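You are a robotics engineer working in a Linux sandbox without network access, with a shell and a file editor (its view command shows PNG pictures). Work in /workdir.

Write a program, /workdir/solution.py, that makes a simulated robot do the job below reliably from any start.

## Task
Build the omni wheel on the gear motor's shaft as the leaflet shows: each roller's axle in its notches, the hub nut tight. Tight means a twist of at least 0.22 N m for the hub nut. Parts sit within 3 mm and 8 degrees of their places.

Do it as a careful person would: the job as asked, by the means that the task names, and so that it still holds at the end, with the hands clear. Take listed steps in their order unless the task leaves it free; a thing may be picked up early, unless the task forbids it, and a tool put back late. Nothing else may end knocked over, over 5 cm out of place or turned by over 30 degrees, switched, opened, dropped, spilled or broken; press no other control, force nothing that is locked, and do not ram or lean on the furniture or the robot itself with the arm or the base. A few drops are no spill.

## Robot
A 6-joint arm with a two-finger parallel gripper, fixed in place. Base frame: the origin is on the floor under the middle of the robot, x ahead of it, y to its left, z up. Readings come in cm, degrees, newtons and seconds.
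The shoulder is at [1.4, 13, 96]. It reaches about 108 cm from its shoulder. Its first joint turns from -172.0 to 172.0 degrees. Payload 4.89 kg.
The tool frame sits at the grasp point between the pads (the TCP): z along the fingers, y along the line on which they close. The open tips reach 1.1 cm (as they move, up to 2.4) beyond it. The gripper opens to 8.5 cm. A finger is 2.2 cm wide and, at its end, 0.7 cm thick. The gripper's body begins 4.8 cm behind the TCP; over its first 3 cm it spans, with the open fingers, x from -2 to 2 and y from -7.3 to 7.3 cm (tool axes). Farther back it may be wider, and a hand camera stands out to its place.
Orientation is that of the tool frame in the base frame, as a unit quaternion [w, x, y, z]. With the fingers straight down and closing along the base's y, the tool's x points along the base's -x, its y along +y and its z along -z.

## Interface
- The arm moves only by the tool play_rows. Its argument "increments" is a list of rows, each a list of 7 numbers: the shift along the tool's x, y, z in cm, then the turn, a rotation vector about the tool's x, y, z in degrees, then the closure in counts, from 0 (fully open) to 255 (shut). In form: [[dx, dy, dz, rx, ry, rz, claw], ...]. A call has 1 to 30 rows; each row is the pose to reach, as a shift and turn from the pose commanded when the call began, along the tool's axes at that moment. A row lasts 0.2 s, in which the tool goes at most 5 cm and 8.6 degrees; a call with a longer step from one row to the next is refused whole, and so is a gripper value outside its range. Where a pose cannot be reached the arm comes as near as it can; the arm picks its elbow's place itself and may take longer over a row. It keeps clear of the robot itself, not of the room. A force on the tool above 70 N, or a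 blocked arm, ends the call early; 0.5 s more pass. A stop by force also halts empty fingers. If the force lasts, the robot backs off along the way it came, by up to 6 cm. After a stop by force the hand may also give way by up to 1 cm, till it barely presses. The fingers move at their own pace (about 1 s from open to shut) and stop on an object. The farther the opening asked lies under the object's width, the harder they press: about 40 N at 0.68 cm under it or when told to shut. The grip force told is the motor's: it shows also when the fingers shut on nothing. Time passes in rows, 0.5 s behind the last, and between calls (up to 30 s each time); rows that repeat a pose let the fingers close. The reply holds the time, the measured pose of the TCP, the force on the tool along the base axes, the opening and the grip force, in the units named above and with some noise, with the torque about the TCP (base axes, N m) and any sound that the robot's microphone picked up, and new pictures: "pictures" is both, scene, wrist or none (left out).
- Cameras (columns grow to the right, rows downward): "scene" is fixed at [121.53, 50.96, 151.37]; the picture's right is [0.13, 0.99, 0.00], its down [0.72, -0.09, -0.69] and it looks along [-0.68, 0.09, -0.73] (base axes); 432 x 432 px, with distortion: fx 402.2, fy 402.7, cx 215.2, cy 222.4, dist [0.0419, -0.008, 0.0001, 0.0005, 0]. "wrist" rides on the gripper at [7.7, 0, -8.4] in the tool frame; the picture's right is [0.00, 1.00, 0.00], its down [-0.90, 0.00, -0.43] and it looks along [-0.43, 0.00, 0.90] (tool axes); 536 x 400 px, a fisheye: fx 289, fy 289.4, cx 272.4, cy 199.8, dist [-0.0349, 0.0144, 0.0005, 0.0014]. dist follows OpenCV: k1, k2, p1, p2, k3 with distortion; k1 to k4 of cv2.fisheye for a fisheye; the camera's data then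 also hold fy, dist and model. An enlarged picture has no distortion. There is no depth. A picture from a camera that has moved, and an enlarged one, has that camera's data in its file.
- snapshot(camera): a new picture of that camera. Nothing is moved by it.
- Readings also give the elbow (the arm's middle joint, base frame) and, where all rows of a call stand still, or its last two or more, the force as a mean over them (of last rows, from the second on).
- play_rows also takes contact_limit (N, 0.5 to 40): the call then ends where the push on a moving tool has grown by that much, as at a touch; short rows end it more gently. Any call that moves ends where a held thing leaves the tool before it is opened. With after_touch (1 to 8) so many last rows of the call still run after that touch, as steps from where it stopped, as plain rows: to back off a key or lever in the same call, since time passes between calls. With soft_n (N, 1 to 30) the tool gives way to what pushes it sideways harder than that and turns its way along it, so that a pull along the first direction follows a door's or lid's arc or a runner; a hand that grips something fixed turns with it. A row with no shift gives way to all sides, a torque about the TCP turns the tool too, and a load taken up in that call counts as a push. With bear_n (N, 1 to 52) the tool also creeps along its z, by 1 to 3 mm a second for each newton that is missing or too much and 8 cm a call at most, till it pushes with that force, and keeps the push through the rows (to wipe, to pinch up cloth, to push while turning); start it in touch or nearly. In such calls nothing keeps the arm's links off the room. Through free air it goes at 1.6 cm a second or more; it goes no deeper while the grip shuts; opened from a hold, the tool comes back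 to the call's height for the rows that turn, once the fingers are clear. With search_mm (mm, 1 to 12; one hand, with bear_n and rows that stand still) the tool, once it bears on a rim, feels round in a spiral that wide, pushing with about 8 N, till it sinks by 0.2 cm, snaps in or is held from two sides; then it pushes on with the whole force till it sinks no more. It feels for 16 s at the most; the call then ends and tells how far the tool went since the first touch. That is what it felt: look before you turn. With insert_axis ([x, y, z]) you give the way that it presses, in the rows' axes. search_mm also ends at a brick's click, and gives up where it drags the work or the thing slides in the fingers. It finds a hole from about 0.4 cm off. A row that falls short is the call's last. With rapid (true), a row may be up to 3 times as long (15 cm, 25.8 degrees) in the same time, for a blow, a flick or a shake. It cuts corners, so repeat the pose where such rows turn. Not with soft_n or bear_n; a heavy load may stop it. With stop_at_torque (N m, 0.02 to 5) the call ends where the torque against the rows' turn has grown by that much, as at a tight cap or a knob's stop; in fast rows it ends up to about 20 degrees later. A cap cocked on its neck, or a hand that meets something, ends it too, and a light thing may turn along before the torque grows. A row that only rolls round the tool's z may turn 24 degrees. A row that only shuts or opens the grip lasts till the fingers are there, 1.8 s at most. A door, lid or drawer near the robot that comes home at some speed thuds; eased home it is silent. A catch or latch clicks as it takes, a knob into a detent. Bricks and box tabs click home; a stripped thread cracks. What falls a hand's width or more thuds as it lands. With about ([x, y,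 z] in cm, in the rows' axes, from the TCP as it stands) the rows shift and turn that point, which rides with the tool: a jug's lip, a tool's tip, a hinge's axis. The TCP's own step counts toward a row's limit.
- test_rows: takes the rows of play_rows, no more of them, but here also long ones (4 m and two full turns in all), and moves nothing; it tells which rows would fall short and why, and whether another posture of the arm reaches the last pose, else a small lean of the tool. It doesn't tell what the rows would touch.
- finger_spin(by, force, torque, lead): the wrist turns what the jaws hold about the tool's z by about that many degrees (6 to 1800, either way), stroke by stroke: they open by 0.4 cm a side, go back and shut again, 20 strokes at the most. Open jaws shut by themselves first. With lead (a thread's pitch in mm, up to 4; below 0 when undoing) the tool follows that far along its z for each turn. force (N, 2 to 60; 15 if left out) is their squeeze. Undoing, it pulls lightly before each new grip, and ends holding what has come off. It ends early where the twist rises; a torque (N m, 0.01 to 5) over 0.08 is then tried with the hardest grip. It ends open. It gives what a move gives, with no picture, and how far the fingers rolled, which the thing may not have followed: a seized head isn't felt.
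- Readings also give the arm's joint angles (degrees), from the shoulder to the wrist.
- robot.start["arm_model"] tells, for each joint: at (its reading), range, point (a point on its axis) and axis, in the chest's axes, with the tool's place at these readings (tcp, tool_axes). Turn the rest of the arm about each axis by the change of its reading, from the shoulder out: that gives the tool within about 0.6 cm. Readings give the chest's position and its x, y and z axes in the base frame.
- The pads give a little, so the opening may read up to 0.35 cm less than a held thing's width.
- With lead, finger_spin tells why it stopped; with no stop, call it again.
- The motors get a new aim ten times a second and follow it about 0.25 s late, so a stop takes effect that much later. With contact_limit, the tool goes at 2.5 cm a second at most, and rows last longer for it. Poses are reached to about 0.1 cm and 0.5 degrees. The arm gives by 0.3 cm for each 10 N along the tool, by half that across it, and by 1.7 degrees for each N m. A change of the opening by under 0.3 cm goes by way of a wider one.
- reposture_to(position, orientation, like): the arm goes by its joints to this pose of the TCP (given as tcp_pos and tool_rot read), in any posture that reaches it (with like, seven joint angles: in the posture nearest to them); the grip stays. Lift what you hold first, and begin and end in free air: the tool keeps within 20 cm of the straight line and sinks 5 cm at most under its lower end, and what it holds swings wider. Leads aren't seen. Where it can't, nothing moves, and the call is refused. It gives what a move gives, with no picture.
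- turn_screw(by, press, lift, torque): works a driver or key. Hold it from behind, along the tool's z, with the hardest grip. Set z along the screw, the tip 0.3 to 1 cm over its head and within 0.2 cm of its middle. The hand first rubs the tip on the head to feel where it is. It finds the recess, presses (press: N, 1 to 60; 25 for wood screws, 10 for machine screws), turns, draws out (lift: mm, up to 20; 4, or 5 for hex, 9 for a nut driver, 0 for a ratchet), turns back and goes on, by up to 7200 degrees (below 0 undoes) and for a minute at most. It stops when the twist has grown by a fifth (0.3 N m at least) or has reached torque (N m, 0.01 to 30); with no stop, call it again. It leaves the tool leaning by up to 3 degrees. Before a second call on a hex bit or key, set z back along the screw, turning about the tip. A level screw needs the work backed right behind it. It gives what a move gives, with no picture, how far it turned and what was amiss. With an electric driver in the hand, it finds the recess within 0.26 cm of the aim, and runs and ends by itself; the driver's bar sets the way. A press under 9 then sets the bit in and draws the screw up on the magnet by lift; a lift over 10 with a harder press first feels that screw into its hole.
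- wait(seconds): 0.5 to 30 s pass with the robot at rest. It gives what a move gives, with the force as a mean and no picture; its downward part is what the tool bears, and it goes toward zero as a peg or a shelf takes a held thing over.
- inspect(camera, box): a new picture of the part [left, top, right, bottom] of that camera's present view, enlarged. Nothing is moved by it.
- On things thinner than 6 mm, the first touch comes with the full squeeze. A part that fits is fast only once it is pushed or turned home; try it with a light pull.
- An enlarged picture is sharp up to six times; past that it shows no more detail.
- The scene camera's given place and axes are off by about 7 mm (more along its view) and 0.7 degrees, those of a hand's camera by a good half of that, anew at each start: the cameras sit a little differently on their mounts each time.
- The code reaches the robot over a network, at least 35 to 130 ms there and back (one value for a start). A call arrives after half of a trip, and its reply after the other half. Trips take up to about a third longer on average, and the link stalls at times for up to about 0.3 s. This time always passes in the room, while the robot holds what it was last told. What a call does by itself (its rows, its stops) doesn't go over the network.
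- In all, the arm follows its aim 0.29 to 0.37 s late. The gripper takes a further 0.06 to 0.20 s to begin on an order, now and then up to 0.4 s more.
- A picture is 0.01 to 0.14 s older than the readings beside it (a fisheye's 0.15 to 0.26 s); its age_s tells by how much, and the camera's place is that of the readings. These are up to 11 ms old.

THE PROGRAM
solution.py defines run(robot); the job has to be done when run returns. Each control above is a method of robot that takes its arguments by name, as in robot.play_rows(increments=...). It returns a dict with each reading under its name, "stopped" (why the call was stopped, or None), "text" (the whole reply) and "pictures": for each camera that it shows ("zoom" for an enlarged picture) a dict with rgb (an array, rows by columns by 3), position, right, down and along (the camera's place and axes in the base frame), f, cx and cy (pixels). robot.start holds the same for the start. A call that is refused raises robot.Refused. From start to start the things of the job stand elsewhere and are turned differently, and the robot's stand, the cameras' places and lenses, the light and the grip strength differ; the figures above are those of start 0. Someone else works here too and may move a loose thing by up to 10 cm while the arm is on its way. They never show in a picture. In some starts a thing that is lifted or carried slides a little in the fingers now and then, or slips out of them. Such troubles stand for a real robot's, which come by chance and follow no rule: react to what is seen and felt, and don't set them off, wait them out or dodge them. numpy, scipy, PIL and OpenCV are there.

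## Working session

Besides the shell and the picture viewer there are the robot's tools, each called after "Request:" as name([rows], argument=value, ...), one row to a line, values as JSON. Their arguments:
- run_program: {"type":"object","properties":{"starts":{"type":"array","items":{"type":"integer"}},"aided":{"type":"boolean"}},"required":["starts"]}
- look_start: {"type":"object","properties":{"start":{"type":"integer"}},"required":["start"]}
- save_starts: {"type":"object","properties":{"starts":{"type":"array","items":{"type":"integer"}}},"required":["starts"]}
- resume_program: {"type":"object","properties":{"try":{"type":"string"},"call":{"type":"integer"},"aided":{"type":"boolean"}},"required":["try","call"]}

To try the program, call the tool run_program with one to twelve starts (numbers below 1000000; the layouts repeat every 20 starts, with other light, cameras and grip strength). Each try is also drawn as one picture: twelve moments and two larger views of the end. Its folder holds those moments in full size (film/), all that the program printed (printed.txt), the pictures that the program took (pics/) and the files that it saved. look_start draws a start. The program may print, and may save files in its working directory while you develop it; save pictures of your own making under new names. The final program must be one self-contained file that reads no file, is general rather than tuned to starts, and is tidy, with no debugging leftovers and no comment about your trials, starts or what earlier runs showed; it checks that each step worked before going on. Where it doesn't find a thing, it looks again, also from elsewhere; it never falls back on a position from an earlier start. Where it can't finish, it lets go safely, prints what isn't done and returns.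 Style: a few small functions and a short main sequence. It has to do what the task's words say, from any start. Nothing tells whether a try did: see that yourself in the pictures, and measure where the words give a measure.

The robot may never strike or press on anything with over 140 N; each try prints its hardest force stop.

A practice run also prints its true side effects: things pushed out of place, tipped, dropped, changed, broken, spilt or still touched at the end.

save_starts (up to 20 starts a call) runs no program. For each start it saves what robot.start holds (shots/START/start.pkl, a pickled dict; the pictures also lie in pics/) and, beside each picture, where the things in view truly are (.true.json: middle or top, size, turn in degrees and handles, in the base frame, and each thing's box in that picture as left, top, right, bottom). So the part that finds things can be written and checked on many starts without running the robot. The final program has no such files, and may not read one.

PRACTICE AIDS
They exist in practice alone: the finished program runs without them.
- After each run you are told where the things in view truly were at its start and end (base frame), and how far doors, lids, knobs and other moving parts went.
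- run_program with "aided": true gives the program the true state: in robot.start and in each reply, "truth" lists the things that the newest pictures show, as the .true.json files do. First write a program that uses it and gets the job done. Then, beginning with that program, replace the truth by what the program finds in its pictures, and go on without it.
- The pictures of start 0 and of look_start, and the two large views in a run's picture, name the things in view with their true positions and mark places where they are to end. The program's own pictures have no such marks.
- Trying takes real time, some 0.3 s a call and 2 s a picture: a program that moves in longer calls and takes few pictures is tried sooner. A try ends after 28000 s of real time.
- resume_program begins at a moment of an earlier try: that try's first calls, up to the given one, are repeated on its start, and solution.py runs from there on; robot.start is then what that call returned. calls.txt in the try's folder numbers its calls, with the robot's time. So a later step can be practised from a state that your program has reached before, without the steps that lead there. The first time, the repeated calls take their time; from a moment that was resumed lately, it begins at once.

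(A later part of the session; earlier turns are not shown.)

Request:
run_program(starts=[201,203,205,207,209,210,214,216,218,226,233,237])

```text
start 201: the program ran to its end; ended at 2017 s after 1299 calls; force stops 0; side effects: none; picture: runs/033_start201/film.png
truly, at the start (base frame, cm): notched hub middle [33.1, 67.8, 75.5], turned -161.0 degrees; hub cover middle [77.0, 72.8, 74.9], turned 75.0 degrees; roller middle [26.4, 49.7, 75.3], turned -69.0 degrees; roller middle [60.6, 61.3, 75.3], turned -52.0 degrees; roller middle [42.8, 53.0, 76.2], turned -93.0 degrees; roller middle [58.3, 48.0, 76.1], turned 33.0 degrees; roller middle [57.7, 69.1, 75.9], turned 98.0 degrees; roller middle [48.4, 76.5, 75.3], turned 84.0 degrees; hub nut middle [78.8, 56.7, 74.8], turned 12.0 degrees; thumb nut middle [18.5, 51.8, 74.8], turned -90.0 degrees
truly, at the end (base frame, cm): notched hub middle [53.0, 66.8, 83.1], turned -121.0 degrees; hub cover middle [53.0, 66.8, 83.8], turned 59.0 degrees; roller middle [50.1, 71.9, 82.4], turned -61.0 degrees; roller middle [55.9, 61.6, 82.4], turned -61.0 degrees; roller middle [56.0, 71.9, 82.4], turned -121.0 degrees; roller middle [49.9, 61.7, 82.4], turned -121.0 degrees; roller middle [47.0, 66.8, 82.4], turned 179.0 degrees; roller middle [59.0, 66.8, 82.4], turned 179.0 degrees; hub nut middle [64.7, 59.7, 75.7], turned 63.0 degrees
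Setback: the arm was stopped: stopped in row 1: the held thing left the tool.
Setback: no loose nut is in sight.
Setback: no loose nut is in sight.
Setback: no loose nut is in sight.
Setback: no loose nut is in sight.
Setback: no loose nut is in sight.
Setback: no loose nut is in sight.
Setback: no loose nut is in sight.
Setback: no loose nut is in sight.
Setback: no loose nut is in sight.
Setback: no loose nut is in sight.
Setback: no loose nut is in sight.
Setback: no loose nut is in sight.
Setback: no loose nut is in sight.
Not done: screw the nut tight. The trouble: no loose nut is in sight.

start 203: the program ran to its end; ended at 879 s after 442 calls; force stops 0; side effects: none; picture: runs/033_start203/film.png
truly, at the start (base frame, cm): notched hub middle [33.3, 71.1, 75.5], turned 30.0 degrees; hub cover middle [73.5, 73.5, 74.9], turned -44.0 degrees; roller middle [61.6, 60.6, 75.3], turned 170.0 degrees; roller middle [42.2, 47.5, 75.7], turned -12.0 degrees; roller middle [50.1, 49.5, 76.1], turned -72.0 degrees; roller middle [24.4, 49.7, 75.3], turned -37.0 degrees; roller middle [50.7, 62.8, 75.9], turned -124.0 degrees; roller middle [89.0, 57.8, 75.3], turned -139.0 degrees; hub nut middle [77.1, 59.6, 74.8], turned 145.0 degrees; roller board middle [49.0, 52.5, 74.5], turned 0.0 degrees
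truly, at the end (base frame, cm): notched hub middle [53.0, 66.8, 83.1], turned -1.0 degrees; hub cover middle [53.0, 66.8, 83.7], turned -61.0 degrees; roller middle [47.0, 66.9, 82.4], turned 179.0 degrees; roller middle [49.9, 61.6, 82.4], turned -121.0 degrees; roller middle [56.1, 71.9, 82.4], turned -120.0 degrees; roller middle [55.9, 61.5, 82.4], turned -61.0 degrees; roller middle [50.1, 72.1, 82.4], turned -61.0 degrees; roller middle [59.0, 66.7, 82.4], turned 179.0 degrees; hub nut middle [53.0, 66.8, 85.5], turned 122.0 degrees; roller board middle [49.0, 52.5, 74.5], turned 0.0 degrees; leaflet middle [50.5, 98.1, 87.3], turned 5.0 degrees; laser scanner middle [19.5, 72.8, 75.9], turned 0.0 degrees
Done: the wheel is built and its nut is tight.

start 205: the program ran to its end; ended at 826 s after 435 calls; force stops 0; side effects: none; picture: runs/033_start205/film.png
truly, at the start (base frame, cm): notched hub middle [42.2, 67.9, 75.5], turned -2.0 degrees; hub cover middle [74.7, 67.2, 74.9], turned -107.0 degrees; roller middle [30.6, 48.1, 75.3], turned -150.0 degrees; roller middle [36.7, 55.8, 75.3], turned -178.0 degrees; roller middle [51.0, 47.5, 76.1], turned 0.0 degrees; roller middle [80.1, 48.4, 75.3], turned -87.0 degrees; roller middle [58.2, 72.9, 75.3], turned 45.0 degrees; roller middle [66.1, 53.9, 75.3], turned 15.0 degrees; hub nut middle [90.7, 57.5, 74.8], turned 39.0 degrees
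truly, at the end (base frame, cm): notched hub middle [58.0, 61.8, 83.1], turned -60.0 degrees; hub cover middle [58.0, 61.8, 83.7], turned -120.0 degrees; roller middle [55.0, 66.9, 82.4], turned 120.0 degrees; roller middle [54.9, 56.6, 82.4], turned 60.0 degrees; roller middle [61.0, 56.7, 82.4], turned -60.0 degrees; roller middle [61.0, 67.1, 82.4], turned -120.0 degrees; roller middle [52.0, 61.8, 82.4], turned 0.0 degrees; roller middle [64.0, 61.8, 82.4], turned -180.0 degrees; hub nut middle [58.0, 61.8, 85.5], turned 23.0 degrees; roller board middle [54.0, 47.5, 74.5], turned 0.0 degrees; leaflet middle [66.8, 90.2, 87.3], turned 5.0 degrees; laser scanner middle [24.5, 67.8, 75.9], turned 0.0 degrees; thumb nut middle [23.5, 58.8, 74.8], turned -90.0 degrees
Setback: the roller is not where it was.
Done: the wheel is built and its nut is tight.

start 207: the program ran to its end; ended at 753 s after 369 calls; force stops 0; side effects: none; picture: runs/033_start207/film.png
truly, at the start (base frame, cm): notched hub middle [28.2, 75.7, 75.5], turned -178.0 degrees; hub cover middle [58.8, 72.4, 74.9], turned 96.0 degrees; roller middle [22.8, 54.8, 76.1], turned -87.0 degrees; roller middle [45.2, 81.0, 75.3], turned 1.0 degrees; roller middle [17.1, 68.1, 75.3], turned 10.0 degrees; roller middle [76.6, 62.7, 75.3], turned 80.0 degrees; roller middle [50.4, 51.3, 75.3], turned -73.0 degrees; roller middle [37.3, 55.5, 76.1], turned -3.0 degrees; hub nut middle [67.5, 60.1, 74.8], turned 138.0 degrees; roller board middle [40.4, 58.1, 74.5], turned 2.0 degrees
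truly, at the end (base frame, cm): notched hub middle [43.0, 71.8, 83.1], turned 180.0 degrees; hub cover middle [43.0, 71.8, 83.7], turned 120.0 degrees; roller middle [46.0, 77.0, 82.4], turned 60.0 degrees; roller middle [37.0, 71.8, 82.4], turned 0.0 degrees; roller middle [40.0, 77.0, 82.4], turned -60.0 degrees; roller middle [46.0, 66.6, 82.4], turned 120.0 degrees; roller middle [49.1, 71.8, 82.4], turned 0.0 degrees; roller middle [40.1, 66.6, 82.4], turned 60.0 degrees; hub nut middle [43.0, 71.8, 85.5], turned 128.0 degrees; roller board middle [40.3, 58.1, 74.5], turned 2.0 degrees; leaflet middle [49.8, 101.1, 87.3], turned -15.0 degrees; laser scanner middle [9.5, 77.8, 75.9], turned 0.0 degrees; thumb nut middle [8.5, 68.8, 74.8], turned -90.0 degrees
Done: the wheel is built and its nut is tight.

start 209: the program ran to its end; ended at 835 s after 416 calls; force stops 0; side effects: none; picture: runs/033_start209/film.png
truly, at the start (base frame, cm): notched hub middle [31.1, 56.6, 75.5], turned -13.0 degrees; hub cover middle [73.2, 61.5, 74.9], turned -89.0 degrees; roller middle [46.0, 46.8, 75.3], turned 68.0 degrees; roller middle [45.5, 64.7, 75.3], turned -116.0 degrees; roller middle [20.3, 40.5, 75.3], turned 57.0 degrees; roller middle [60.0, 59.2, 75.3], turned -6.0 degrees; roller middle [52.5, 43.0, 76.2], turned -27.0 degrees; roller middle [67.2, 36.2, 75.3], turned -65.0 degrees; hub nut middle [62.6, 50.6, 74.8], turned 148.0 degrees; laser scanner middle [14.5, 62.8, 75.9], turned 0.0 degrees; thumb nut middle [13.5, 53.8, 74.8], turned -90.0 degrees; stop cap middle [4.5, 47.8, 75.2], turned 0.0 degrees; camera mast middle [-8.2, 42.3, 79.9], turned 0.0 degrees; thumb nut middle [13.5, 47.8, 74.8], turned -90.0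 degrees; top deck middle [-1.2, 61.8, 76.7], turned 0.0 degrees; thumb nut middle [13.5, 41.8, 74.8], turned -90.0 degrees
truly, at the end (base frame, cm): notched hub middle [48.0, 56.8, 83.1], turned -60.0 degrees; hub cover middle [48.0, 56.8, 83.7], turned -60.0 degrees; roller middle [45.0, 62.0, 82.4], turned 120.0 degrees; roller middle [42.0, 56.9, 82.4], turned 0.0 degrees; roller middle [50.9, 62.0, 82.4], turned -120.0 degrees; roller middle [54.0, 56.8, 82.4], turned 0.0 degrees; roller middle [51.1, 51.6, 82.4], turned -60.0 degrees; roller middle [45.0, 51.7, 82.4], turned -120.0 degrees; hub nut middle [48.0, 56.8, 85.5], turned 129.0 degrees; roller board middle [47.2, 41.5, 74.5], turned 4.0 degrees; leaflet middle [50.5, 87.9, 87.3], turned -10.0 degrees; laser scanner middle [14.5, 62.8, 75.9], turned 0.0 degrees
Done: the wheel is built and its nut is tight.

start 210: the program ran to its end; ended at 714 s after 367 calls; force stops 0; side effects: none; picture: runs/033_start210/film.png
truly, at the start (base frame, cm): notched hub middle [44.7, 61.4, 75.5], turned -34.0 degrees; hub cover middle [71.8, 29.6, 74.9], turned -152.0 degrees; roller middle [47.4, 43.4, 75.3], turned -131.0 degrees; roller middle [27.5, 52.5, 75.3], turned -114.0 degrees; roller middle [57.9, 21.5, 75.3], turned 113.0 degrees; roller middle [45.2, 32.5, 76.1], turned 142.0 degrees; roller middle [65.2, 17.7, 75.3], turned 134.0 degrees; roller middle [61.3, 31.7, 75.3], turned 127.0 degrees; hub nut middle [81.4, 18.1, 74.8], turned 8.0 degrees; thumb nut middle [21.4, 58.9, 74.8], turned -135.0 degrees; roller board middle [44.0, 35.9, 74.5], turned -42.0 degrees; thumb nut middle [25.7, 63.1, 74.8], turned -135.0 degrees; thumb nut middle [29.9, 67.4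, 74.8], turned -135.0 degrees; stereo camera middle [14.0, 65.6, 75.3], turned -45.0 degrees; stop cap middle [19.3, 69.5, 75.2], turned -45.0 degrees; laser scanner middle [37.0, 73.1, 75.9], turned -45.0 degrees
truly, at the end (base frame, cm): notched hub middle [56.4, 45.1, 83.1], turned -45.0 degrees; hub cover middle [56.4, 45.1, 83.7], turned -165.0 degrees; roller middle [52.2, 49.3, 82.4], turned -45.0 degrees; roller middle [57.9, 50.9, 82.4], turned 75.0 degrees; roller middle [50.6, 43.6, 82.4], turned -165.0 degrees; roller middle [54.8, 39.4, 82.4], turned 75.0 degrees; roller middle [62.2, 46.6, 82.4], turned -165.0 degrees; roller middle [60.7, 40.8, 82.4], turned 135.0 degrees; hub nut middle [56.4, 45.1, 85.5], turned 14.0 degrees; roller board middle [44.0, 35.9, 74.5], turned -42.0 degrees; leaflet middle [78.1, 60.8, 87.3], turned -54.0 degrees; laser scanner middle [37.0, 73.1, 75.9], turned -45.0 degrees; thumb nut middle [29.9, 67.4, 74.8], turned -135.0 degrees
Done: the wheel is built and its nut is tight.

start 214: the program ran to its end; ended at 795 s after 390 calls; force stops 0; side effects: none; picture: runs/033_start214/film.png
truly, at the start (base frame, cm): notched hub middle [37.5, 73.9, 75.5], turned -161.0 degrees; hub cover middle [68.0, 76.5, 74.9], turned -37.0 degrees; roller middle [23.3, 56.2, 75.4], turned -10.0 degrees; roller middle [59.1, 59.7, 76.1], turned -75.0 degrees; roller middle [39.9, 64.8, 75.3], turned 65.0 degrees; roller middle [69.7, 59.0, 75.3], turned -1.0 degrees; roller middle [86.5, 57.1, 75.3], turned -146.0 degrees; roller middle [50.9, 63.8, 75.3], turned 80.0 degrees; hub nut middle [78.4, 54.5, 74.8], turned 85.0 degrees
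truly, at the end (base frame, cm): notched hub middle [53.0, 71.8, 83.1], turned -180.0 degrees; hub cover middle [53.0, 71.8, 83.7], turned -60.0 degrees; roller middle [56.0, 77.1, 82.4], turned -120.0 degrees; roller middle [56.0, 66.6, 82.4], turned -60.0 degrees; roller middle [47.0, 71.8, 82.4], turned -180.0 degrees; roller middle [50.0, 66.7, 82.4], turned -120.0 degrees; roller middle [59.0, 71.8, 82.4], turned -179.0 degrees; roller middle [50.0, 77.0, 82.4], turned 120.0 degrees; hub nut middle [53.0, 71.8, 85.5], turned 92.0 degrees; roller board middle [47.3, 56.7, 74.5], turned -2.0 degrees; leaflet middle [56.3, 100.6, 87.3], turned -5.0 degrees; laser scanner middle [19.5, 77.8, 75.9], turned 0.0 degrees; thumb nut middle [18.5, 68.8, 74.8], turned -90.0 degrees
Done: the wheel is built and its nut is tight.

start 216: the program ran to its end; ended at 974 s after 483 calls; force stops 0; side effects: none; picture: runs/033_start216/film.png
truly, at the start (base frame, cm): notched hub middle [22.7, 73.4, 75.5], turned 3.0 degrees; hub cover middle [59.6, 72.1, 74.9], turned 122.0 degrees; roller middle [37.4, 64.2, 75.3], turned 104.0 degrees; roller middle [59.0, 56.1, 75.4], turned 132.0 degrees; roller middle [36.4, 52.6, 75.3], turned -85.0 degrees; roller middle [14.4, 56.5, 75.3], turned -136.0 degrees; roller middle [69.9, 54.8, 75.3], turned -112.0 degrees; roller middle [45.5, 63.2, 75.3], turned -90.0 degrees; hub nut middle [73.4, 63.2, 74.8], turned -55.0 degrees
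truly, at the end (base frame, cm): notched hub middle [43.0, 71.8, 83.1], turned 0.0 degrees; hub cover middle [43.0, 71.8, 83.7], turned 120.0 degrees; roller middle [36.9, 71.7, 82.4], turned 180.0 degrees; roller middle [40.0, 77.1, 82.4], turned 120.0 degrees; roller middle [40.0, 66.6, 82.4], turned 60.0 degrees; roller middle [45.9, 66.6, 82.4], turned 120.0 degrees; roller middle [48.9, 71.8, 82.4], turned 0.0 degrees; roller middle [46.0, 77.0, 82.4], turned 60.0 degrees; hub nut middle [43.0, 71.8, 85.5], turned -37.0 degrees; roller board middle [39.0, 57.5, 74.5], turned 0.0 degrees; leaflet middle [51.4, 100.6, 87.3], turned 9.0 degrees; laser scanner middle [9.5, 77.8, 75.9], turned 0.0 degrees; thumb nut middle [8.5, 68.8, 74.8], turned -90.0 degrees
Setback: the roller is not where it was.
Setback: the arm was stopped: stopped in row 8: the held thing left the tool.
Done: the wheel is built and its nut is tight.

start 218: the program ran to its end; ended at 782 s after 406 calls; force stops 0; side effects: none; picture: runs/033_start218/film.png
truly, at the start (base frame, cm): notched hub middle [83.1, 7.0, 75.5], turned 155.0 degrees; hub cover middle [77.2, -26.4, 74.9], turned -83.0 degrees; roller middle [75.7, -3.7, 75.4], turned -47.0 degrees; roller middle [61.7, -5.7, 76.1], turned -121.0 degrees; roller middle [72.6, -10.1, 75.9], turned 177.0 degrees; roller middle [90.3, -39.0, 75.3], turned -135.0 degrees; roller middle [78.2, -38.4, 75.3], turned -71.0 degrees; roller middle [59.5, -29.4, 76.1], turned 99.0 degrees; hub nut middle [63.1, -42.2, 74.8], turned -154.0 degrees; roller board middle [61.6, -11.6, 74.5], turned -91.0 degrees; thumb nut middle [61.8, 21.5, 74.8], turned 180.0 degrees
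truly, at the end (base frame, cm): notched hub middle [76.8, -13.0, 83.1], turned 150.0 degrees; hub cover middle [76.8, -13.0, 83.7], turned -150.0 degrees; roller middle [76.8, -7.1, 82.4], turned -90.0 degrees; roller middle [81.9, -10.0, 82.4], turned -150.0 degrees; roller middle [76.7, -19.0, 82.4], turned -90.0 degrees; roller middle [82.0, -16.0, 82.4], turned 150.0 degrees; roller middle [71.5, -16.0, 82.4], turned -150.0 degrees; roller middle [71.6, -10.1, 82.4], turned 150.0 degrees; hub nut middle [76.8, -13.0, 85.5], turned -170.0 degrees; roller board middle [61.6, -11.8, 74.5], turned -91.0 degrees; leaflet middle [106.3, -7.5, 87.3], turned -98.0 degrees
Setback: the roller is not where it was.
Done: the wheel is built and its nut is tight.

start 226: the program ran to its end; ended at 849 s after 440 calls; force stops 0; side effects: none; picture: runs/033_start226/film.png
truly, at the start (base frame, cm): notched hub middle [69.1, 28.5, 75.5], turned 86.0 degrees; hub cover middle [97.2, 0.6, 74.9], turned -177.0 degrees; roller middle [52.0, 23.9, 75.3], turned -49.0 degrees; roller middle [76.6, 10.3, 75.9], turned -60.0 degrees; roller middle [52.1, 19.9, 75.3], turned -29.0 degrees; roller middle [61.1, 9.7, 76.2], turned -81.0 degrees; roller middle [79.4, 2.8, 75.5], turned 134.0 degrees; roller middle [88.9, -13.2, 75.3], turned -57.0 degrees; hub nut middle [91.5, 15.5, 74.8], turned 102.0 degrees; roller board middle [69.5, 5.1, 74.5], turned -45.0 degrees
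truly, at the end (base frame, cm): notched hub middle [81.2, 13.3, 83.1], turned 75.0 degrees; hub cover middle [81.1, 13.3, 83.7], turned -165.0 degrees; roller middle [75.3, 11.8, 82.4], turned -165.0 degrees; roller middle [76.9, 17.6, 82.4], turned -45.0 degrees; roller middle [86.9, 14.8, 82.4], turned -165.0 degrees; roller middle [82.7, 19.0, 82.4], turned -105.0 degrees; roller middle [79.7, 7.5, 82.4], turned 75.0 degrees; roller middle [85.4, 9.1, 82.4], turned -45.0 degrees; hub nut middle [81.2, 13.3, 85.5], turned 53.0 degrees; roller board middle [69.5, 5.1, 74.5], turned -45.0 degrees; leaflet middle [100.9, 37.2, 87.3], turned -43.0 degrees; laser scanner middle [61.7, 41.2, 75.9], turned -45.0 degrees
Done: the wheel is built and its nut is tight.

start 233: the program ran to its end; ended at 834 s after 416 calls; force stops 0; side effects: none; picture: runs/033_start233/film.png
truly, at the start (base frame, cm): notched hub middle [72.4, -38.2, 75.5], turned 93.0 degrees; hub cover middle [45.9, -73.4, 74.9], turned 50.0 degrees; roller middle [54.2, -47.9, 75.9], turned 93.0 degrees; roller middle [55.7, -24.6, 75.3], turned -18.0 degrees; roller middle [51.5, -26.8, 75.3], turned -90.0 degrees; roller middle [52.4, -58.6, 75.3], turned -98.0 degrees; roller middle [60.2, -54.9, 75.9], turned 158.0 degrees; roller middle [43.6, -49.9, 76.1], turned 49.0 degrees; hub nut middle [32.1, -69.1, 74.8], turned -20.0 degrees
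truly, at the end (base frame, cm): notched hub middle [59.2, -49.4, 83.1], turned 105.0 degrees; hub cover middle [59.2, -49.4, 83.7], turned 45.0 degrees; roller middle [53.4, -47.8, 82.4], turned -14.0 degrees; roller middle [63.5, -45.0, 82.4], turned 45.0 degrees; roller middle [57.7, -43.6, 82.4], turned -75.0 degrees; roller middle [60.8, -55.2, 82.4], turned -75.0 degrees; roller middle [55.0, -53.6, 82.4], turned -135.0 degrees; roller middle [65.1, -50.9, 82.4], turned -15.0 degrees; hub nut middle [59.3, -49.4, 85.5], turned -20.0 degrees; roller board middle [52.1, -35.8, 74.5], turned -135.0 degrees; leaflet middle [81.9, -71.5, 87.3], turned -121.0 degrees; laser scanner middle [87.2, -29.9, 75.9], turned -135.0 degrees; thumb nut middle [81.5, -22.8, 74.8], turned 135.0 degrees
Done: the wheel is built and its nut is tight.

start 237: the program ran to its end; ended at 889 s after 447 calls; force stops 0; side effects: none; picture: runs/033_start237/film.png
truly, at the start (base frame, cm): notched hub middle [80.6, 14.6, 75.5], turned -56.0 degrees; hub cover middle [109.3, -23.9, 74.9], turned -45.0 degrees; roller middle [66.7, 9.4, 75.3], turned 36.0 degrees; roller middle [56.2, 6.7, 75.3], turned 44.0 degrees; roller middle [69.2, -10.1, 75.3], turned 37.0 degrees; roller middle [80.9, -7.5, 75.9], turned -49.0 degrees; roller middle [92.6, 1.1, 75.9], turned -113.0 degrees; roller middle [90.8, -25.0, 75.3], turned 44.0 degrees; hub nut middle [102.4, -7.8, 74.8], turned 42.0 degrees; thumb nut middle [53.2, 13.0, 74.8], turned -135.0 degrees; thumb nut middle [57.5, 17.2, 74.8], turned -135.0 degrees; stereo camera middle [45.8, 19.7, 75.3], turned -45.0 degrees; stop cap middle [51.1, 23.6, 75.2], turned -45.0 degrees; thumb nut middle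 [61.7, 21.4, 74.8], turned -135.0 degrees; camera mast middle [38.2, 28.6, 79.9], turned -45.0 degrees
truly, at the end (base frame, cm): notched hub middle [88.3, -0.8, 83.1], turned -104.0 degrees; hub cover middle [88.3, -0.8, 83.7], turned -44.0 degrees; roller middle [82.5, -2.4, 82.4], turned 16.0 degrees; roller middle [94.0, 0.8, 82.4], turned 16.0 degrees; roller middle [86.7, -6.6, 82.4], turned 77.0 degrees; roller middle [84.0, 3.3, 82.4], turned -44.0 degrees; roller middle [89.7, 5.0, 82.4], turned -104.0 degrees; roller middle [92.5, -5.1, 82.4], turned 136.0 degrees; hub nut middle [88.2, -0.8, 85.5], turned -21.0 degrees; roller board middle [75.3, -8.1, 74.5], turned -45.0 degrees; leaflet middle [109.4, 19.1, 87.3], turned -54.0 degrees; laser scanner middle [68.8, 27.1, 75.9], turned -45.0 degrees; thumb nut middle [61.7, 21.4, 74.8], turned -135.0 degrees
Setback: the fingers missed the hub.
Done: the wheel is built and its nut is tight.
```

```bash
cd /workdir; awk '{print $1,$2,$4}' runs/033_start201/calls.txt | sed -n '340,440p' | tr '\n' ';'; ls runs/033_start201/pics | wc -l; cat v/ls.py
```

```text
340 515.2 play_rows;341 516.3 play_rows;342 517.8 play_rows;343 519.0 play_rows;344 520.2 play_rows;345 522.1 play_rows;346 523.5 play_rows;347 523.6 inspect;348 525.1 play_rows;349 529.0 play_rows;350 530.0 play_rows;351 531.1 play_rows;352 532.3 play_rows;353 533.6 play_rows;354 535.0 play_rows;355 536.0 play_rows;356 538.7 play_rows;357 538.8 inspect;358 542.6 play_rows;359 542.7 inspect;360 546.1 play_rows;361 546.1 inspect;362 547.3 play_rows;363 549.1 play_rows;364 549.2 inspect;365 550.6 play_rows;366 551.6 play_rows;367 552.9 play_rows;368 555.1 play_rows;369 556.5 play_rows;370 557.6 play_rows;371 559.0 play_rows;372 561.9 play_rows;373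 561.9 inspect;374 563.0 play_rows;375 565.1 play_rows;376 566.1 play_rows;377 567.2 play_rows;378 568.4 play_rows;379 569.7 play_rows;380 571.1 play_rows;381 572.2 play_rows;382 573.2 play_rows;383 575.1 play_rows;384 575.2 inspect;385 576.1 play_rows;386 578.0 play_rows;387 578.1 inspect;388 579.5 play_rows;389 580.4 play_rows;390 582.2 play_rows;391 582.3 inspect;392 583.9 play_rows;393 584.9 play_rows;394 586.4 play_rows;395 588.8 play_rows;396 590.1 play_rows;397 591.1 play_rows;398 592.6 play_rows;399 593.7 play_rows;400 594.9 play_rows;401 596.0 play_rows;402 597.2 play_rows;403 598.5 play_rows;404 600.5 play_rows;405 601.5 play_rows;406 602.4 play_rows;407 604.8 play_rows;408 604.9 inspect;409 608.8 play_rows;410 608.9 inspect;411 612.5 play_rows;412 612.6 snapshot;413 614.8 play_rows;414 614.9 snapshot;415 618.0 play_rows;416 618.0 snapshot;417 620.3 play_rows;418 620.4 snapshot;419 622.6 play_rows;420 622.7 snapshot;421 625.0 play_rows;422 625.0 snapshot;423 629.5 play_rows;424 629.5 snapshot;425 633.0 play_rows;426 633.1 snapshot;427 637.7 play_rows;428 639.8 play_rows;429 639.9 snapshot;430 642.1 play_rows;431 642.2 snapshot;432 645.2 play_rows;433 645.3 snapshot;434 651.4 play_rows;435 652.4 play_rows;436 653.7 play_rows;437 654.9 play_rows;438 655.8 play_rows;439 656.8 play_rows;440 660.3 play_rows;654
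import json,glob,sys,numpy as np
run,a,b=sys.argv[1],int(sys.argv[2]),int(sys.argv[3])
out=[]
for f in sorted(glob.glob(f'/workdir/runs/{run}/pics/*.json'),key=lambda f:int(f.split('/')[-1].split('_')[0])):
    n=int(f.split('/')[-1].split('_')[0])
    if a<=n<=b:
        p=json.load(open(f)); o,d=np.array(p['position']),np.array(p['along']); q=o+d*(75-o[2])/d[2]
        out.append('%d%s z%.0f (%.0f,%.0f)'%(n,f.split('_')[-1][0],o[2],q[0],q[1]))
print('; '.join(out))
```

View /workdir/runs/033_start201/film.png

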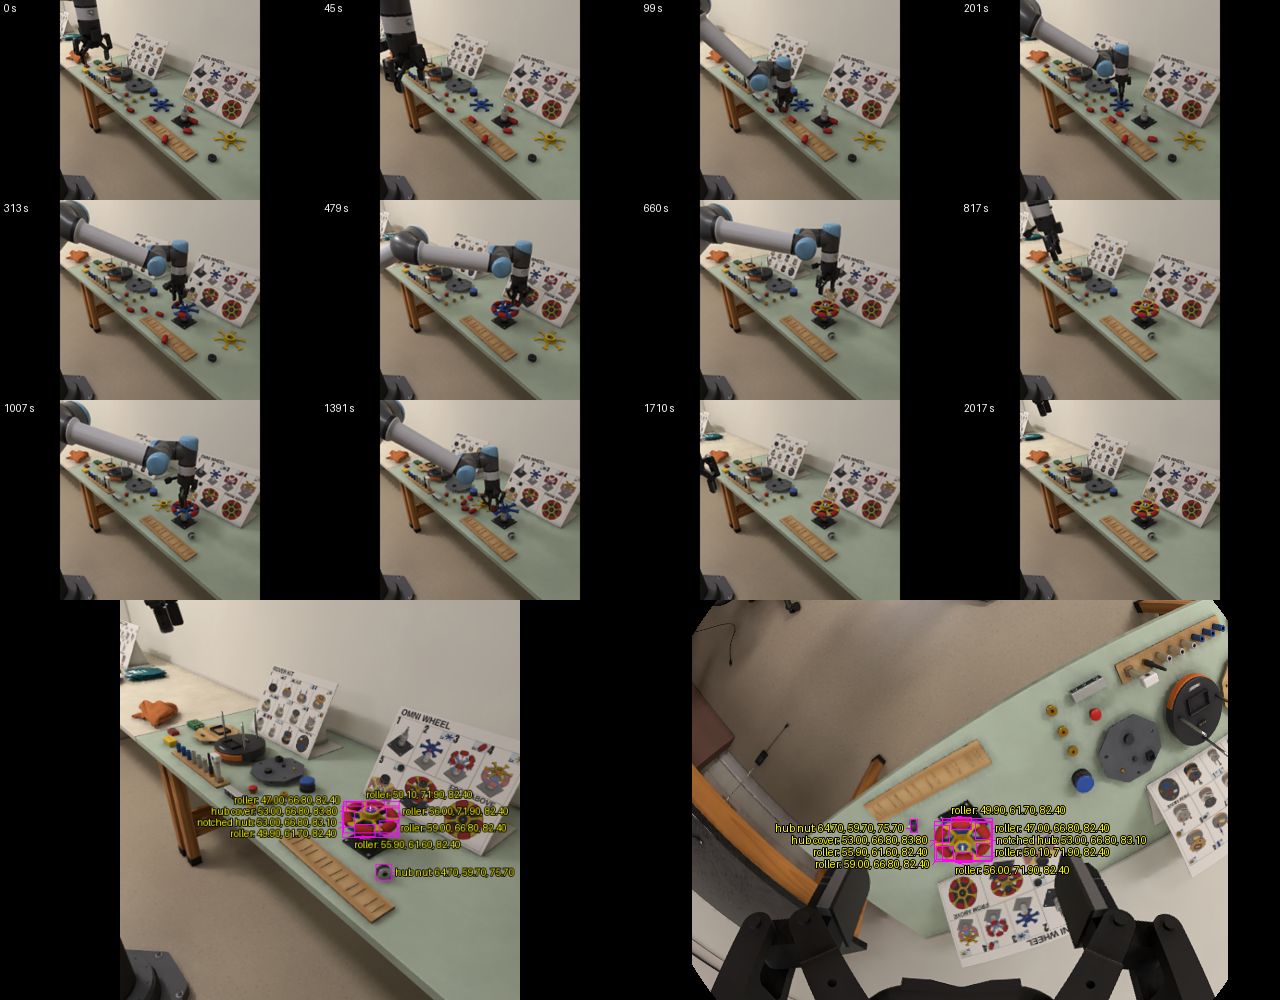

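```bash
cd /workdir && python3 v/ls.py 033_start201 380 520; cat mont.py; cat x5.py; cat x8.py; cat dbg.py; cat mk.sh
```

```text
391z z94 (67,75); 402z z102 (58,67); 404z z102 (52,72); 406z z100 (82,59); 409z z90 (79,57); 419z z88 (66,58); 430z z99 (69,61); 433z z91 (66,58); 437z z91 (66,59); 455z z102 (58,67); 457z z102 (52,72); 459w z120 (21,64); 461w z117 (42,102); 463w z117 (90,68); 465w z120 (61,36); 467w z121 (68,14); 470w z117 (103,29); 472w z122 (87,51); 474w z122 (45,84); 477w z117 (1,101); 479w z120 (-2,64); 481w z119 (43,52); 490z z102 (58,67); 492z z102 (52,72); 494w z120 (21,64); 496w z117 (41,102); 498w z117 (90,68); 500w z120 (62,36); 502w z121 (69,14); 504w z117 (103,30); 506w z122 (87,52); 508w z122 (46,84); 512w z117 (1,101); 514w z120 (-2,63); 516w z119 (43,53)
import sys,cv2,numpy as np,pickle
def load(f):
    if f.endswith('.pkl'): return pickle.load(open(f,'rb'))['rgb'][...,::-1]
    return cv2.imread(f)
out,cols,sc=sys.argv[1],int(sys.argv[2]),float(sys.argv[3])
ims=[cv2.resize(load(f),None,fx=sc,fy=sc,interpolation=cv2.INTER_CUBIC if sc>1 else cv2.INTER_AREA) for f in sys.argv[4:]]
h=max(i.shape[0] for i in ims);w=max(i.shape[1] for i in ims)
rows=(len(ims)+cols-1)//cols
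M=np.zeros((rows*h,cols*w,3),np.uint8)
for k,i in enumerate(ims):
    M[k//cols*h:k//cols*h+i.shape[0],k%cols*w:k%cols*w+i.shape[1]]=i
cv2.imwrite(out,M)

_convey, drops = convey, {}
def convey(bench, goal):
    arm, part = bench.arm, bench.held
    rng = drops.setdefault('rng', np.random.default_rng(int(abs(bench.motor[0, 3] * 1000)) % 1000))
    n = drops[part.name] = drops.get(part.name, 0) + 1
    now = arm.aim @ bench.hold
    if n in ((2, 6, 9) if part is ROLLER else (1,)) and now[2, 3] < bench.level + 7.5:
        gap = apart(now, bench.motor); way = np.r_[unit(bench.motor[:2, 3] - now[:2, 3]), 0]
        least = (2.2 if bench.wheel is None else 7.4) + abs(part.footprint).max() + 3
        off = way * max(0, gap - least) * rng.choice([.5, 1, 1]) + toward(heading(arm.base - now[:3, 3])) * (6 if part in STARS else 0)
        arm.move(arm.drawn_in(pose_of(off) @ arm.aim), pace=3, rest=0)
        arm.claw = 0; arm.play([pose_of(way * 1.5 * k) @ arm.aim for k in (1, 2)])
        print('SETBACK (test) dropping', part.name, 'radius %.1f' % apart(arm.aim @ bench.hold, bench.motor))
        arm.grip(0)
        raise Setback('test drop')
    _convey(bench, goal)

def run(robot):
    bench, _ = dbg_load(robot, open('/workdir/v/which').read().strip()); arm = bench.arm
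    bench.nut_on = False; bench.held = None
    arm.resync(); arm.claw = 0
    report = work(bench, STRIP | BUILD)
    bench.arm.move(bench.arm.drawn_in(raised(bench.arm.aim, 10)))
    print(report or "Done: the wheel is built and its nut is tight.")
def wrap(degrees, period=360): return (degrees + period / 2) % period - period / 2
dbg_scores = []
dbg_last = {}
dbg_n = [0]
def dbg_fit(shots, part, pose, share): dbg_last[part.name] = (shots, part, pose, share)
def dbg_draw(tag, *names):
    import os
    ims = {}
    for name in names:
        if name not in dbg_last: continue
        shots, part, pose, share = dbg_last[name]
        for s in shots:
            im = ims.setdefault(id(s), s.picture['rgb'][..., ::-1].copy())
            P, _ = part.outline(carry(inv(pose), s.camera()[:3, 3]))
            for u in np.clip(s.project(carry(pose, P)), -1e3, 1e4): cv2.circle(im, tuple(int(v) for v in np.round(u)), 1, (255, 255, 0), -1)
    if ims:
        os.makedirs('dbg', exist_ok=True); dbg_n[0] += 1
        cv2.imwrite('dbg/%03d_%s.jpg' % (dbg_n[0], tag), np.hstack([cv2.copyMakeBorder(i, 0, 536 - i.shape[0], 0, 0, 0) for i in ims.values()]))
def dbg_p(pose):
    e = Rotation.from_matrix(pose[:3, :3]).as_euler('ZYX', degrees=True)
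    return '[%.2f %.2f %.2f | %.1f %.1f %.1f]' % (*pose[:3, 3], *e)
def log(*a): print(*[dbg_p(x) if isinstance(x, np.ndarray) and x.shape == (4, 4) else np.round(x, 2) if isinstance(x, (float, np.floating, np.ndarray)) else x for x in a], flush=True)
dbg_state = {'calls': 0}
import builtins
def print(*a, **k):
    with open('log.txt', 'a') as f: builtins.print(*a, file=f)
    if str(a[0]).startswith(('Not done', 'SETBACK', 'Done')): builtins.print(*a)
def dbg_play(arm, poses, options):
    r = arm.reading
    if r['stopped'] or options: print('   t=%.0f' % r['time_s'], r['tcp_pos'], list(options), 'stopped:', (r['stopped'] or '').replace('stopped in ', '')[:42], 'F', r['ft_force'], 'miss', dbg_p(inv(poses[-1]) @ arm.pose))
    if 'short' in r['text']: print('   SHORT', r['text'][:300].replace('\n', ' | '))
def dbg_truth(bench, part, pose):
    T = dbg_state.get('truth')
    if not T: return
    name = {'hub': 'notched hub', 'cover': 'hub cover', 'nut': 'hub nut'}.get(part.name, part.name)
    c = carry(pose, (0, 0, {'hub': 1.5, 'cover': .95, 'nut': .8}.get(part.name, 0)))
    T = [t for t in (T['things'] if isinstance(T, dict) else T) if t['name'] == name]
    if not T: return
    t = min(T, key=lambda t: norm(c - t['centre']))
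    print('      truth err', np.round(c - t['centre'], 2), 'yaw %.1f' % wrap(heading(pose[:3, 0]) - t['yaw'] - (90 if part is ROLLER else 30), part.period), 'tilt', t['tilt'])
def dbg_chart(bench):
    import os
    c = bench.chart; l = c.layers
    im = np.dstack([l['blue'] + .5 * l['dark'], .5 * l['bench'] + l['yellow'] + .3 * l['wood'] + .5 * l['dark'], l['red'] + l['yellow'] + .6 * l['wood'] + .5 * l['dark']])
    im[bench.leeway == 0] += (.3, 0, .3); im[~bench.usable & (bench.leeway > 0)] *= .5
    im = np.uint8(np.clip(im * 255, 0, 255)).copy()
    for n, ps in bench.leads.items():
        for p in ps: cv2.circle(im, tuple(int(v) for v in (p[:2, 3] - c.points[0, 0, :2]) / c.step), 14, (255, 255, 255), 1)
    os.makedirs('dbg', exist_ok=True); dbg_n[0] += 1; cv2.imwrite('dbg/%03d_chart.jpg' % dbg_n[0], im[::-1])
    print('survey', {n: len(p) for n, p in bench.leads.items()})
def dbg_near(bench, chart): print('near', {n: [round(apart(p, bench.motor), 1) for p in bench.leads[n] if apart(p, bench.motor) < 16] for n in ('roller', 'nut')}, 'seen %.2f' % chart.seen.mean())
def dbg_obstacles(shot, points):
    im = shot.picture['rgb'][..., ::-1].copy()
    for P, c in zip(points, ((255, 255, 255), (0, 255, 0), (0, 255, 255), (255, 0, 0), (255, 0, 255), (0, 0, 0))):
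        if len(P):
            for u in np.clip(shot.project(P), -1e3, 1e4): cv2.circle(im, tuple(int(v) for v in np.round(u)), 1, c, -1)
    dbg_n[0] += 1; cv2.imwrite('dbg/%03d_obst.jpg' % dbg_n[0], im)
def dbg_save(bench, extra=None):
    import pickle
    d = {k: v for k, v in vars(bench).items() if k not in ('robot', 'arm', 'lens', 'chart', 'held')}
    d.update(held=bench.held and bench.held.name, aim=bench.arm.aim, claw=bench.arm.claw, trust=bench.arm.trust, base=bench.arm.base, lens=bench.lens.picture, extra=extra,
             chart=bench.chart and dict(points=bench.chart.points.astype('f4'), step=bench.chart.step, layers={'bench': bench.chart.layers['bench']}))
    pickle.dump(d, open('state%d.pk' % dbg_state['calls'], 'wb')); print('saved', dbg_state['calls'], d['held'])
def dbg_load(robot, path):
    import pickle, os
    os.makedirs('dbg', exist_ok=True)
    d = pickle.load(open(path, 'rb')); b = Bench.__new__(Bench); robot.start['arm_model'] = {'point': [[6., 0, 0]]}
    b.__dict__.update(d); b.robot = robot; b.arm = Arm(robot); b.arm.aim, b.arm.claw, b.arm.trust, b.arm.base = d['aim'], d['claw'], d['trust'], d['base']
    b.lens = Shot(d['lens'], b.colour, b.mount); b.chart = Chart.__new__(Chart); b.chart.__dict__.update(d['chart'])
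    b.held = {p.name: p for p in (HUB, COVER, ROLLER, NUT)}.get(d['held']); dbg_state['calls'] = robot.n = int(path.split('state')[-1][:-3])
    return b, d['extra']
class DbgRobot:
    def __init__(s, r): s._r = r; s.start = r.start; s.Refused = r.Refused; s.n = 0
    def __getattr__(s, k):
        def f(**kw):
            o = getattr(s._r, k)(**kw); s.n += 1; dbg_state['calls'] = s.n
            if o.get('truth'): dbg_state['truth'] = o['truth']
            return o
        return f
_run = run
def run(robot):
    np.set_printoptions(precision=2, suppress=True, linewidth=200)
    _run(DbgRobot(robot))
cd /workdir; cat p1_sight.py p2_arm.py p3_job.py $1 dbg.py > solution.py && python3 -c "import solution"
```

```bash
cd /workdir && P=runs/033_start201/pics; python3 mont.py v/m1.png 3 0.8 $P/409_zoom.png $P/419_zoom.png $P/430_zoom.png $P/433_zoom.png $P/437_zoom.png $P/472_wrist.png; ls -la runs/033_start201/pics | sed -n 1,6p; ls start0/pics shots 2>/dev/null | head -30; ls v | head -80
```

```text
total 103976
drwxr-xr-x 2 agent agent  24576 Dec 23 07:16 .
drwxr-xr-x 4 agent agent   4096 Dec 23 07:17 ..
-rw-r--r-- 1 agent agent    269 Jan  1  1970 000_scene.json
-rw-r--r-- 1 agent agent 258911 Jan  1  1970 000_scene.png
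-rw-r--r-- 1 agent agent    271 Jan  1  1970 000_wrist.json
shots:
0
1
10
11
12
13
14
15
16
17
18
19
2
3
4
5
6
7
8
9

start0/pics:
000_scene.json
000_scene.png
000_wrist.json
000_wrist.png
a.png
all.png
all.txt
b.png
c.png
c0.png
c11.png
c13.png
c6.png
edit1.py
edit2.py
edit3.py
edit4.py
leaf.py
leaf2.py
ls.py
m.png
m1.png
off.py
p1_v1.py
p1_v3.py
p2_v1.py
p2_v3.py
p3_v1.py
p3_v3.py
s666.pk
sc0.png
sc1.png
w1.py
w2.py
w3.py
w4.py
w5.py
w6.py
w7.py
w8.py
which
```

View /workdir/v/m1.png

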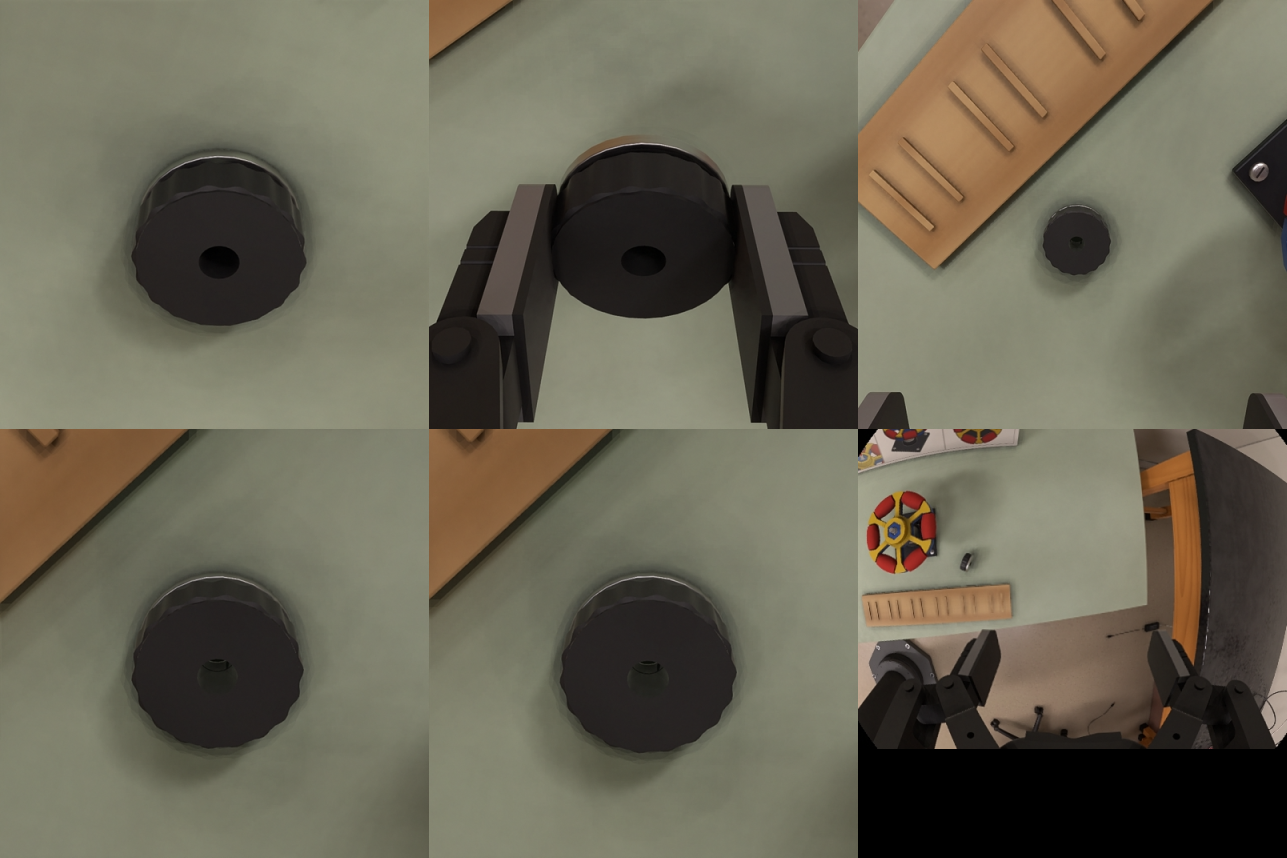

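```bash
cd /workdir && ls runs | grep -E "^01[78]"; python3 - <<'E'
import cv2,numpy as np
ims=[cv2.imread(f'/workdir/runs/018_start{s}/film.png')[600:1000] for s in (46,39)]
cv2.imwrite('/workdir/v/m1.png',np.vstack(ims))
E
grep -h -B3 "left the tool" runs/0*/log.txt | grep -iE "left the tool" | wc -l; ls runs/033_start201/
```

```text
017_start26
017_start31
017_start32
017_start38
018_start24
018_start29
018_start35
018_start39
018_start46
018_start51
22
calls.txt
film
film.png
pics
printed.txt
solution.py
```

View /workdir/v/m1.png

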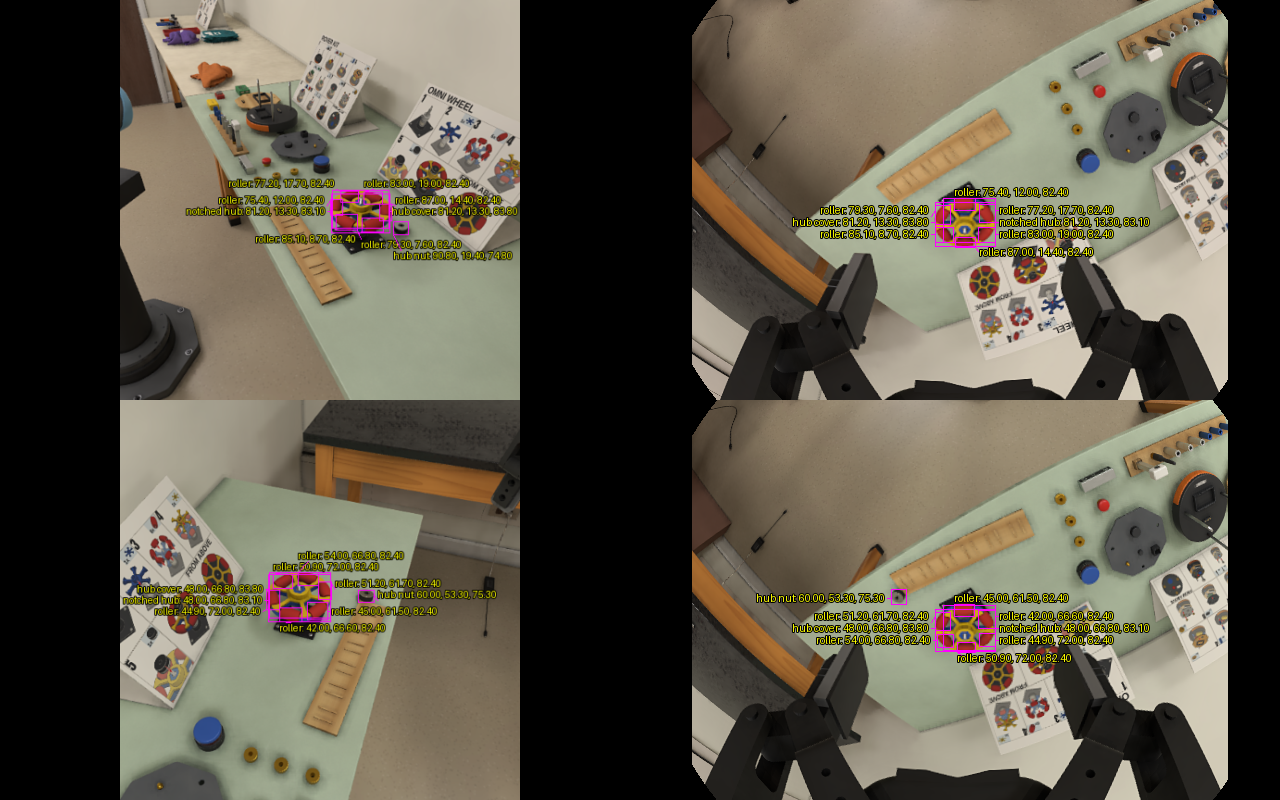

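```bash
cd /workdir; cp p1_sight.py v/p1_v4.py; cp p2_arm.py v/p2_v4.py; cp p3_job.py v/p3_v4.py; for s in 39 46; do tail -2 runs/018_start$s/calls.txt; ls runs/018_start$s | tr '\n' ' '; grep -n "dropping nut" -A12 runs/018_start$s/log.txt | cut -c1-200; done; grep -n "DBG" p*.py | cut -c1-220
```

```text
806 1289.5 s play_rows
807 1291.2 s play_rows
calls.txt dbg film film.png log.txt pics printed.txt solution.py state0.pk state133.pk state199.pk state21.pk state212.pk state232.pk state262.pk state318.pk state347.pk state38.pk state452.pk state481.pk state494.pk state564.pk state577.pk 303:SETBACK (test) dropping nut radius 9.2
304-SETBACK mount_nut test drop 597
305-survey {'plate': 1, 'hub': 0, 'cover': 0, 'roller': 1, 'nut': 0}
306-SETBACK mount_nut no loose nut is in sight 635
307-survey {'plate': 1, 'hub': 0, 'cover': 0, 'roller': 1, 'nut': 0}
308-SETBACK mount_nut no loose nut is in sight 668
309-survey {'plate': 1, 'hub': 0, 'cover': 0, 'roller': 1, 'nut': 0}
310-SETBACK mount_nut no loose nut is in sight 701
311-survey {'plate': 1, 'hub': 0, 'cover': 0, 'roller': 1, 'nut': 0}
312-SETBACK mount_nut no loose nut is in sight 734
313-   SHORT time_s: 1176.9 | tcp_pos: [27.64, 34.67, 117.74] | tool_rot: [0.077, -0.482, 0.872, 0.044] | ft_force: [-0.1, -0.4, 0.1] | wrist_torque: [0.0, 0.0, 0.01] | width: 8.5 | grip_force: 0.1 | 
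314-survey {'plate': 1, 'hub': 0, 'cover': 0, 'roller': 1, 'nut': 0}
315-SETBACK mount_nut no loose nut is in sight 767
860 1381.5 s play_rows
861 1383.2 s play_rows
calls.txt dbg film film.png log.txt pics printed.txt solution.py state0.pk state183.pk state21.pk state248.pk state261.pk state281.pk state310.pk state366.pk state38.pk state446.pk state500.pk state552.pk state565.pk state635.pk state648.pk 61:SETBACK (test) dropping nut radius 4.0
62-SETBACK clear_motor test drop 153
63-survey {'plate': 1, 'hub': 1, 'cover': 1, 'roller': 7, 'nut': 0}
64-STEP mount_hub 183
65-saved 183 None
66-locate hub [69.06 28.43 73.92 | 56.5 -0.1 -0.1] 0.97
67-      truth err [-0.04 -0.07 -0.08] yaw 0.5 tilt 0
68-grasp 0.02 [0.00 0.00 3.85 | -60.0 0.0 0.0] 4.0 6.85
69-close [69.07 28.43 73.94 | 56.5 -0.1 -0.2] 0.94
70-      truth err [-0.04 -0.07 -0.06] yaw 0.5 tilt 0
71-   t=302 [69.03, 28.42, 77.8] ['contact_limit'] stopped:  F [-1.1, 0.2, 0.5] miss [0.02 -0.01 -0.00 | 0.1 -0.0 -0.3]
72-gripped 2.59 [0.02 -0.01 -0.01 | 0.1 -0.0 -0.3]
73-SETBACK (test) dropping hub radius 12.4
p1_sight.py:314:            dbg_scores.append(round(float(score.max()), 2))  #DBG
p1_sight.py:367:    dbg_fit(shots, part, guess @ pose_of(x[:3], x[3:6]), share)  #DBG
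p2_arm.py:85:        dbg_play(self, poses, options)  #DBG
p3_job.py:138:        log("cal", hub, share, bench.mount)  #DBG
p3_job.py:139:    dbg_draw("cal", "hub")  #DBG
p3_job.py:140:    dbg_truth(bench, HUB, hub)  #DBG
p3_job.py:176:    dbg_chart(bench)  #DBG
p3_job.py:185:        log("motor", guess, share)  #DBG
p3_job.py:186:        dbg_draw("motor", "gearbox")  #DBG
p3_job.py:191:    log("hex", yaw, bench.arm.polar(guess)[:2], "apart", norm(places[0] - places[1]))  #DBG
p3_job.py:215:    dbg_fit(shots, part, pose, share)  #DBG
p3_job.py:240:    log("locate", part.name, pose, share)  #DBG
p3_job.py:241:    dbg_draw("locate", part.name)  #DBG
p3_job.py:242:    dbg_truth(bench, part, pose)  #DBG
p3_job.py:276:    dbg_obstacles(shot, points)  #DBG
p3_job.py:297:    log("grasp", least, best.tool @ FINGERS_DOWN, best.opening, clearance(arm, pose @ best.tool, best.width, best.opening, obstacles))  #DBG
p3_job.py:312:        log("close", pose, share)  #DBG
p3_job.py:313:        dbg_draw("close", part.name)  #DBG
p3_job.py:314:        dbg_truth(bench, part, pose)  #DBG
p3_job.py:334:    log("gripped", arm.width, inv(tool) @ arm.pose)  #DBG
p3_job.py:358:    log("hold", inv(bench.hold) @ inv(bench.arm.pose) @ pose, share)  #DBG
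p3_job.py:359:    dbg_draw("hold", part.name)  #DBG
p3_job.py:360:    dbg_truth(bench, part, pose)  #DBG
p3_job.py:420:    log("aside", place, inv(place) @ arm.pose @ bench.hold)  #DBG
p3_job.py:456:    dbg_save(bench, seat)  #DBG
p3_job.py:461:        log("down", inv(seat) @ arm.pose @ bench.hold)  #DBG
p3_job.py:464:            log("pressed", inv(seat) @ arm.pose @ bench.hold)  #DBG
p3_job.py:498:            dbg_near(bench, chart)  #DBG
p3_job.py:511:    log("seated?", part.name, off, share)  #DBG
p3_job.py:522:            log("on motor?", pose, share)  #DBG
p3_job.py:525:    dbg_draw("onmotor", part.name)  #DBG
p3_job.py:543:    dbg_draw("mounted", part.name)  #DBG
p3_job.py:570:            dbg_truth(bench, ROLLER, slots[k])  #DBG
p3_job.py:573:        log("stray?", pose, share)  #DBG
p3_job.py:576:    dbg_draw("rollers", "hub", "roller")  #DBG
p3_job.py:626:        log('started', inv(nut_seat(bench, 0.8 + tip(3.55))) @ arm.pose @ FINGERS_DOWN, fast, arm.width, arm.reading['ft_force'])  #DBG
p3_job.py:639:    log('spun', inv(nut_seat(bench, 0.8 + tip(3.5))) @ arm.pose @ FINGERS_DOWN, arm.reading['stopped'])  #DBG
p3_job.py:651:    dbg_draw("nut", "nut")  #DBG
p3_job.py:699:            log("SETBACK", step.__name__, str(setback).replace("the arm was stopped: stopped in ", "")[:48], dbg_state['calls'])  #DBG
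p3_job.py:710:        log("STEP", step.__name__, dbg_state.get('calls'))  #DBG
p3_job.py:711:        dbg_save(bench)  #DBG
```

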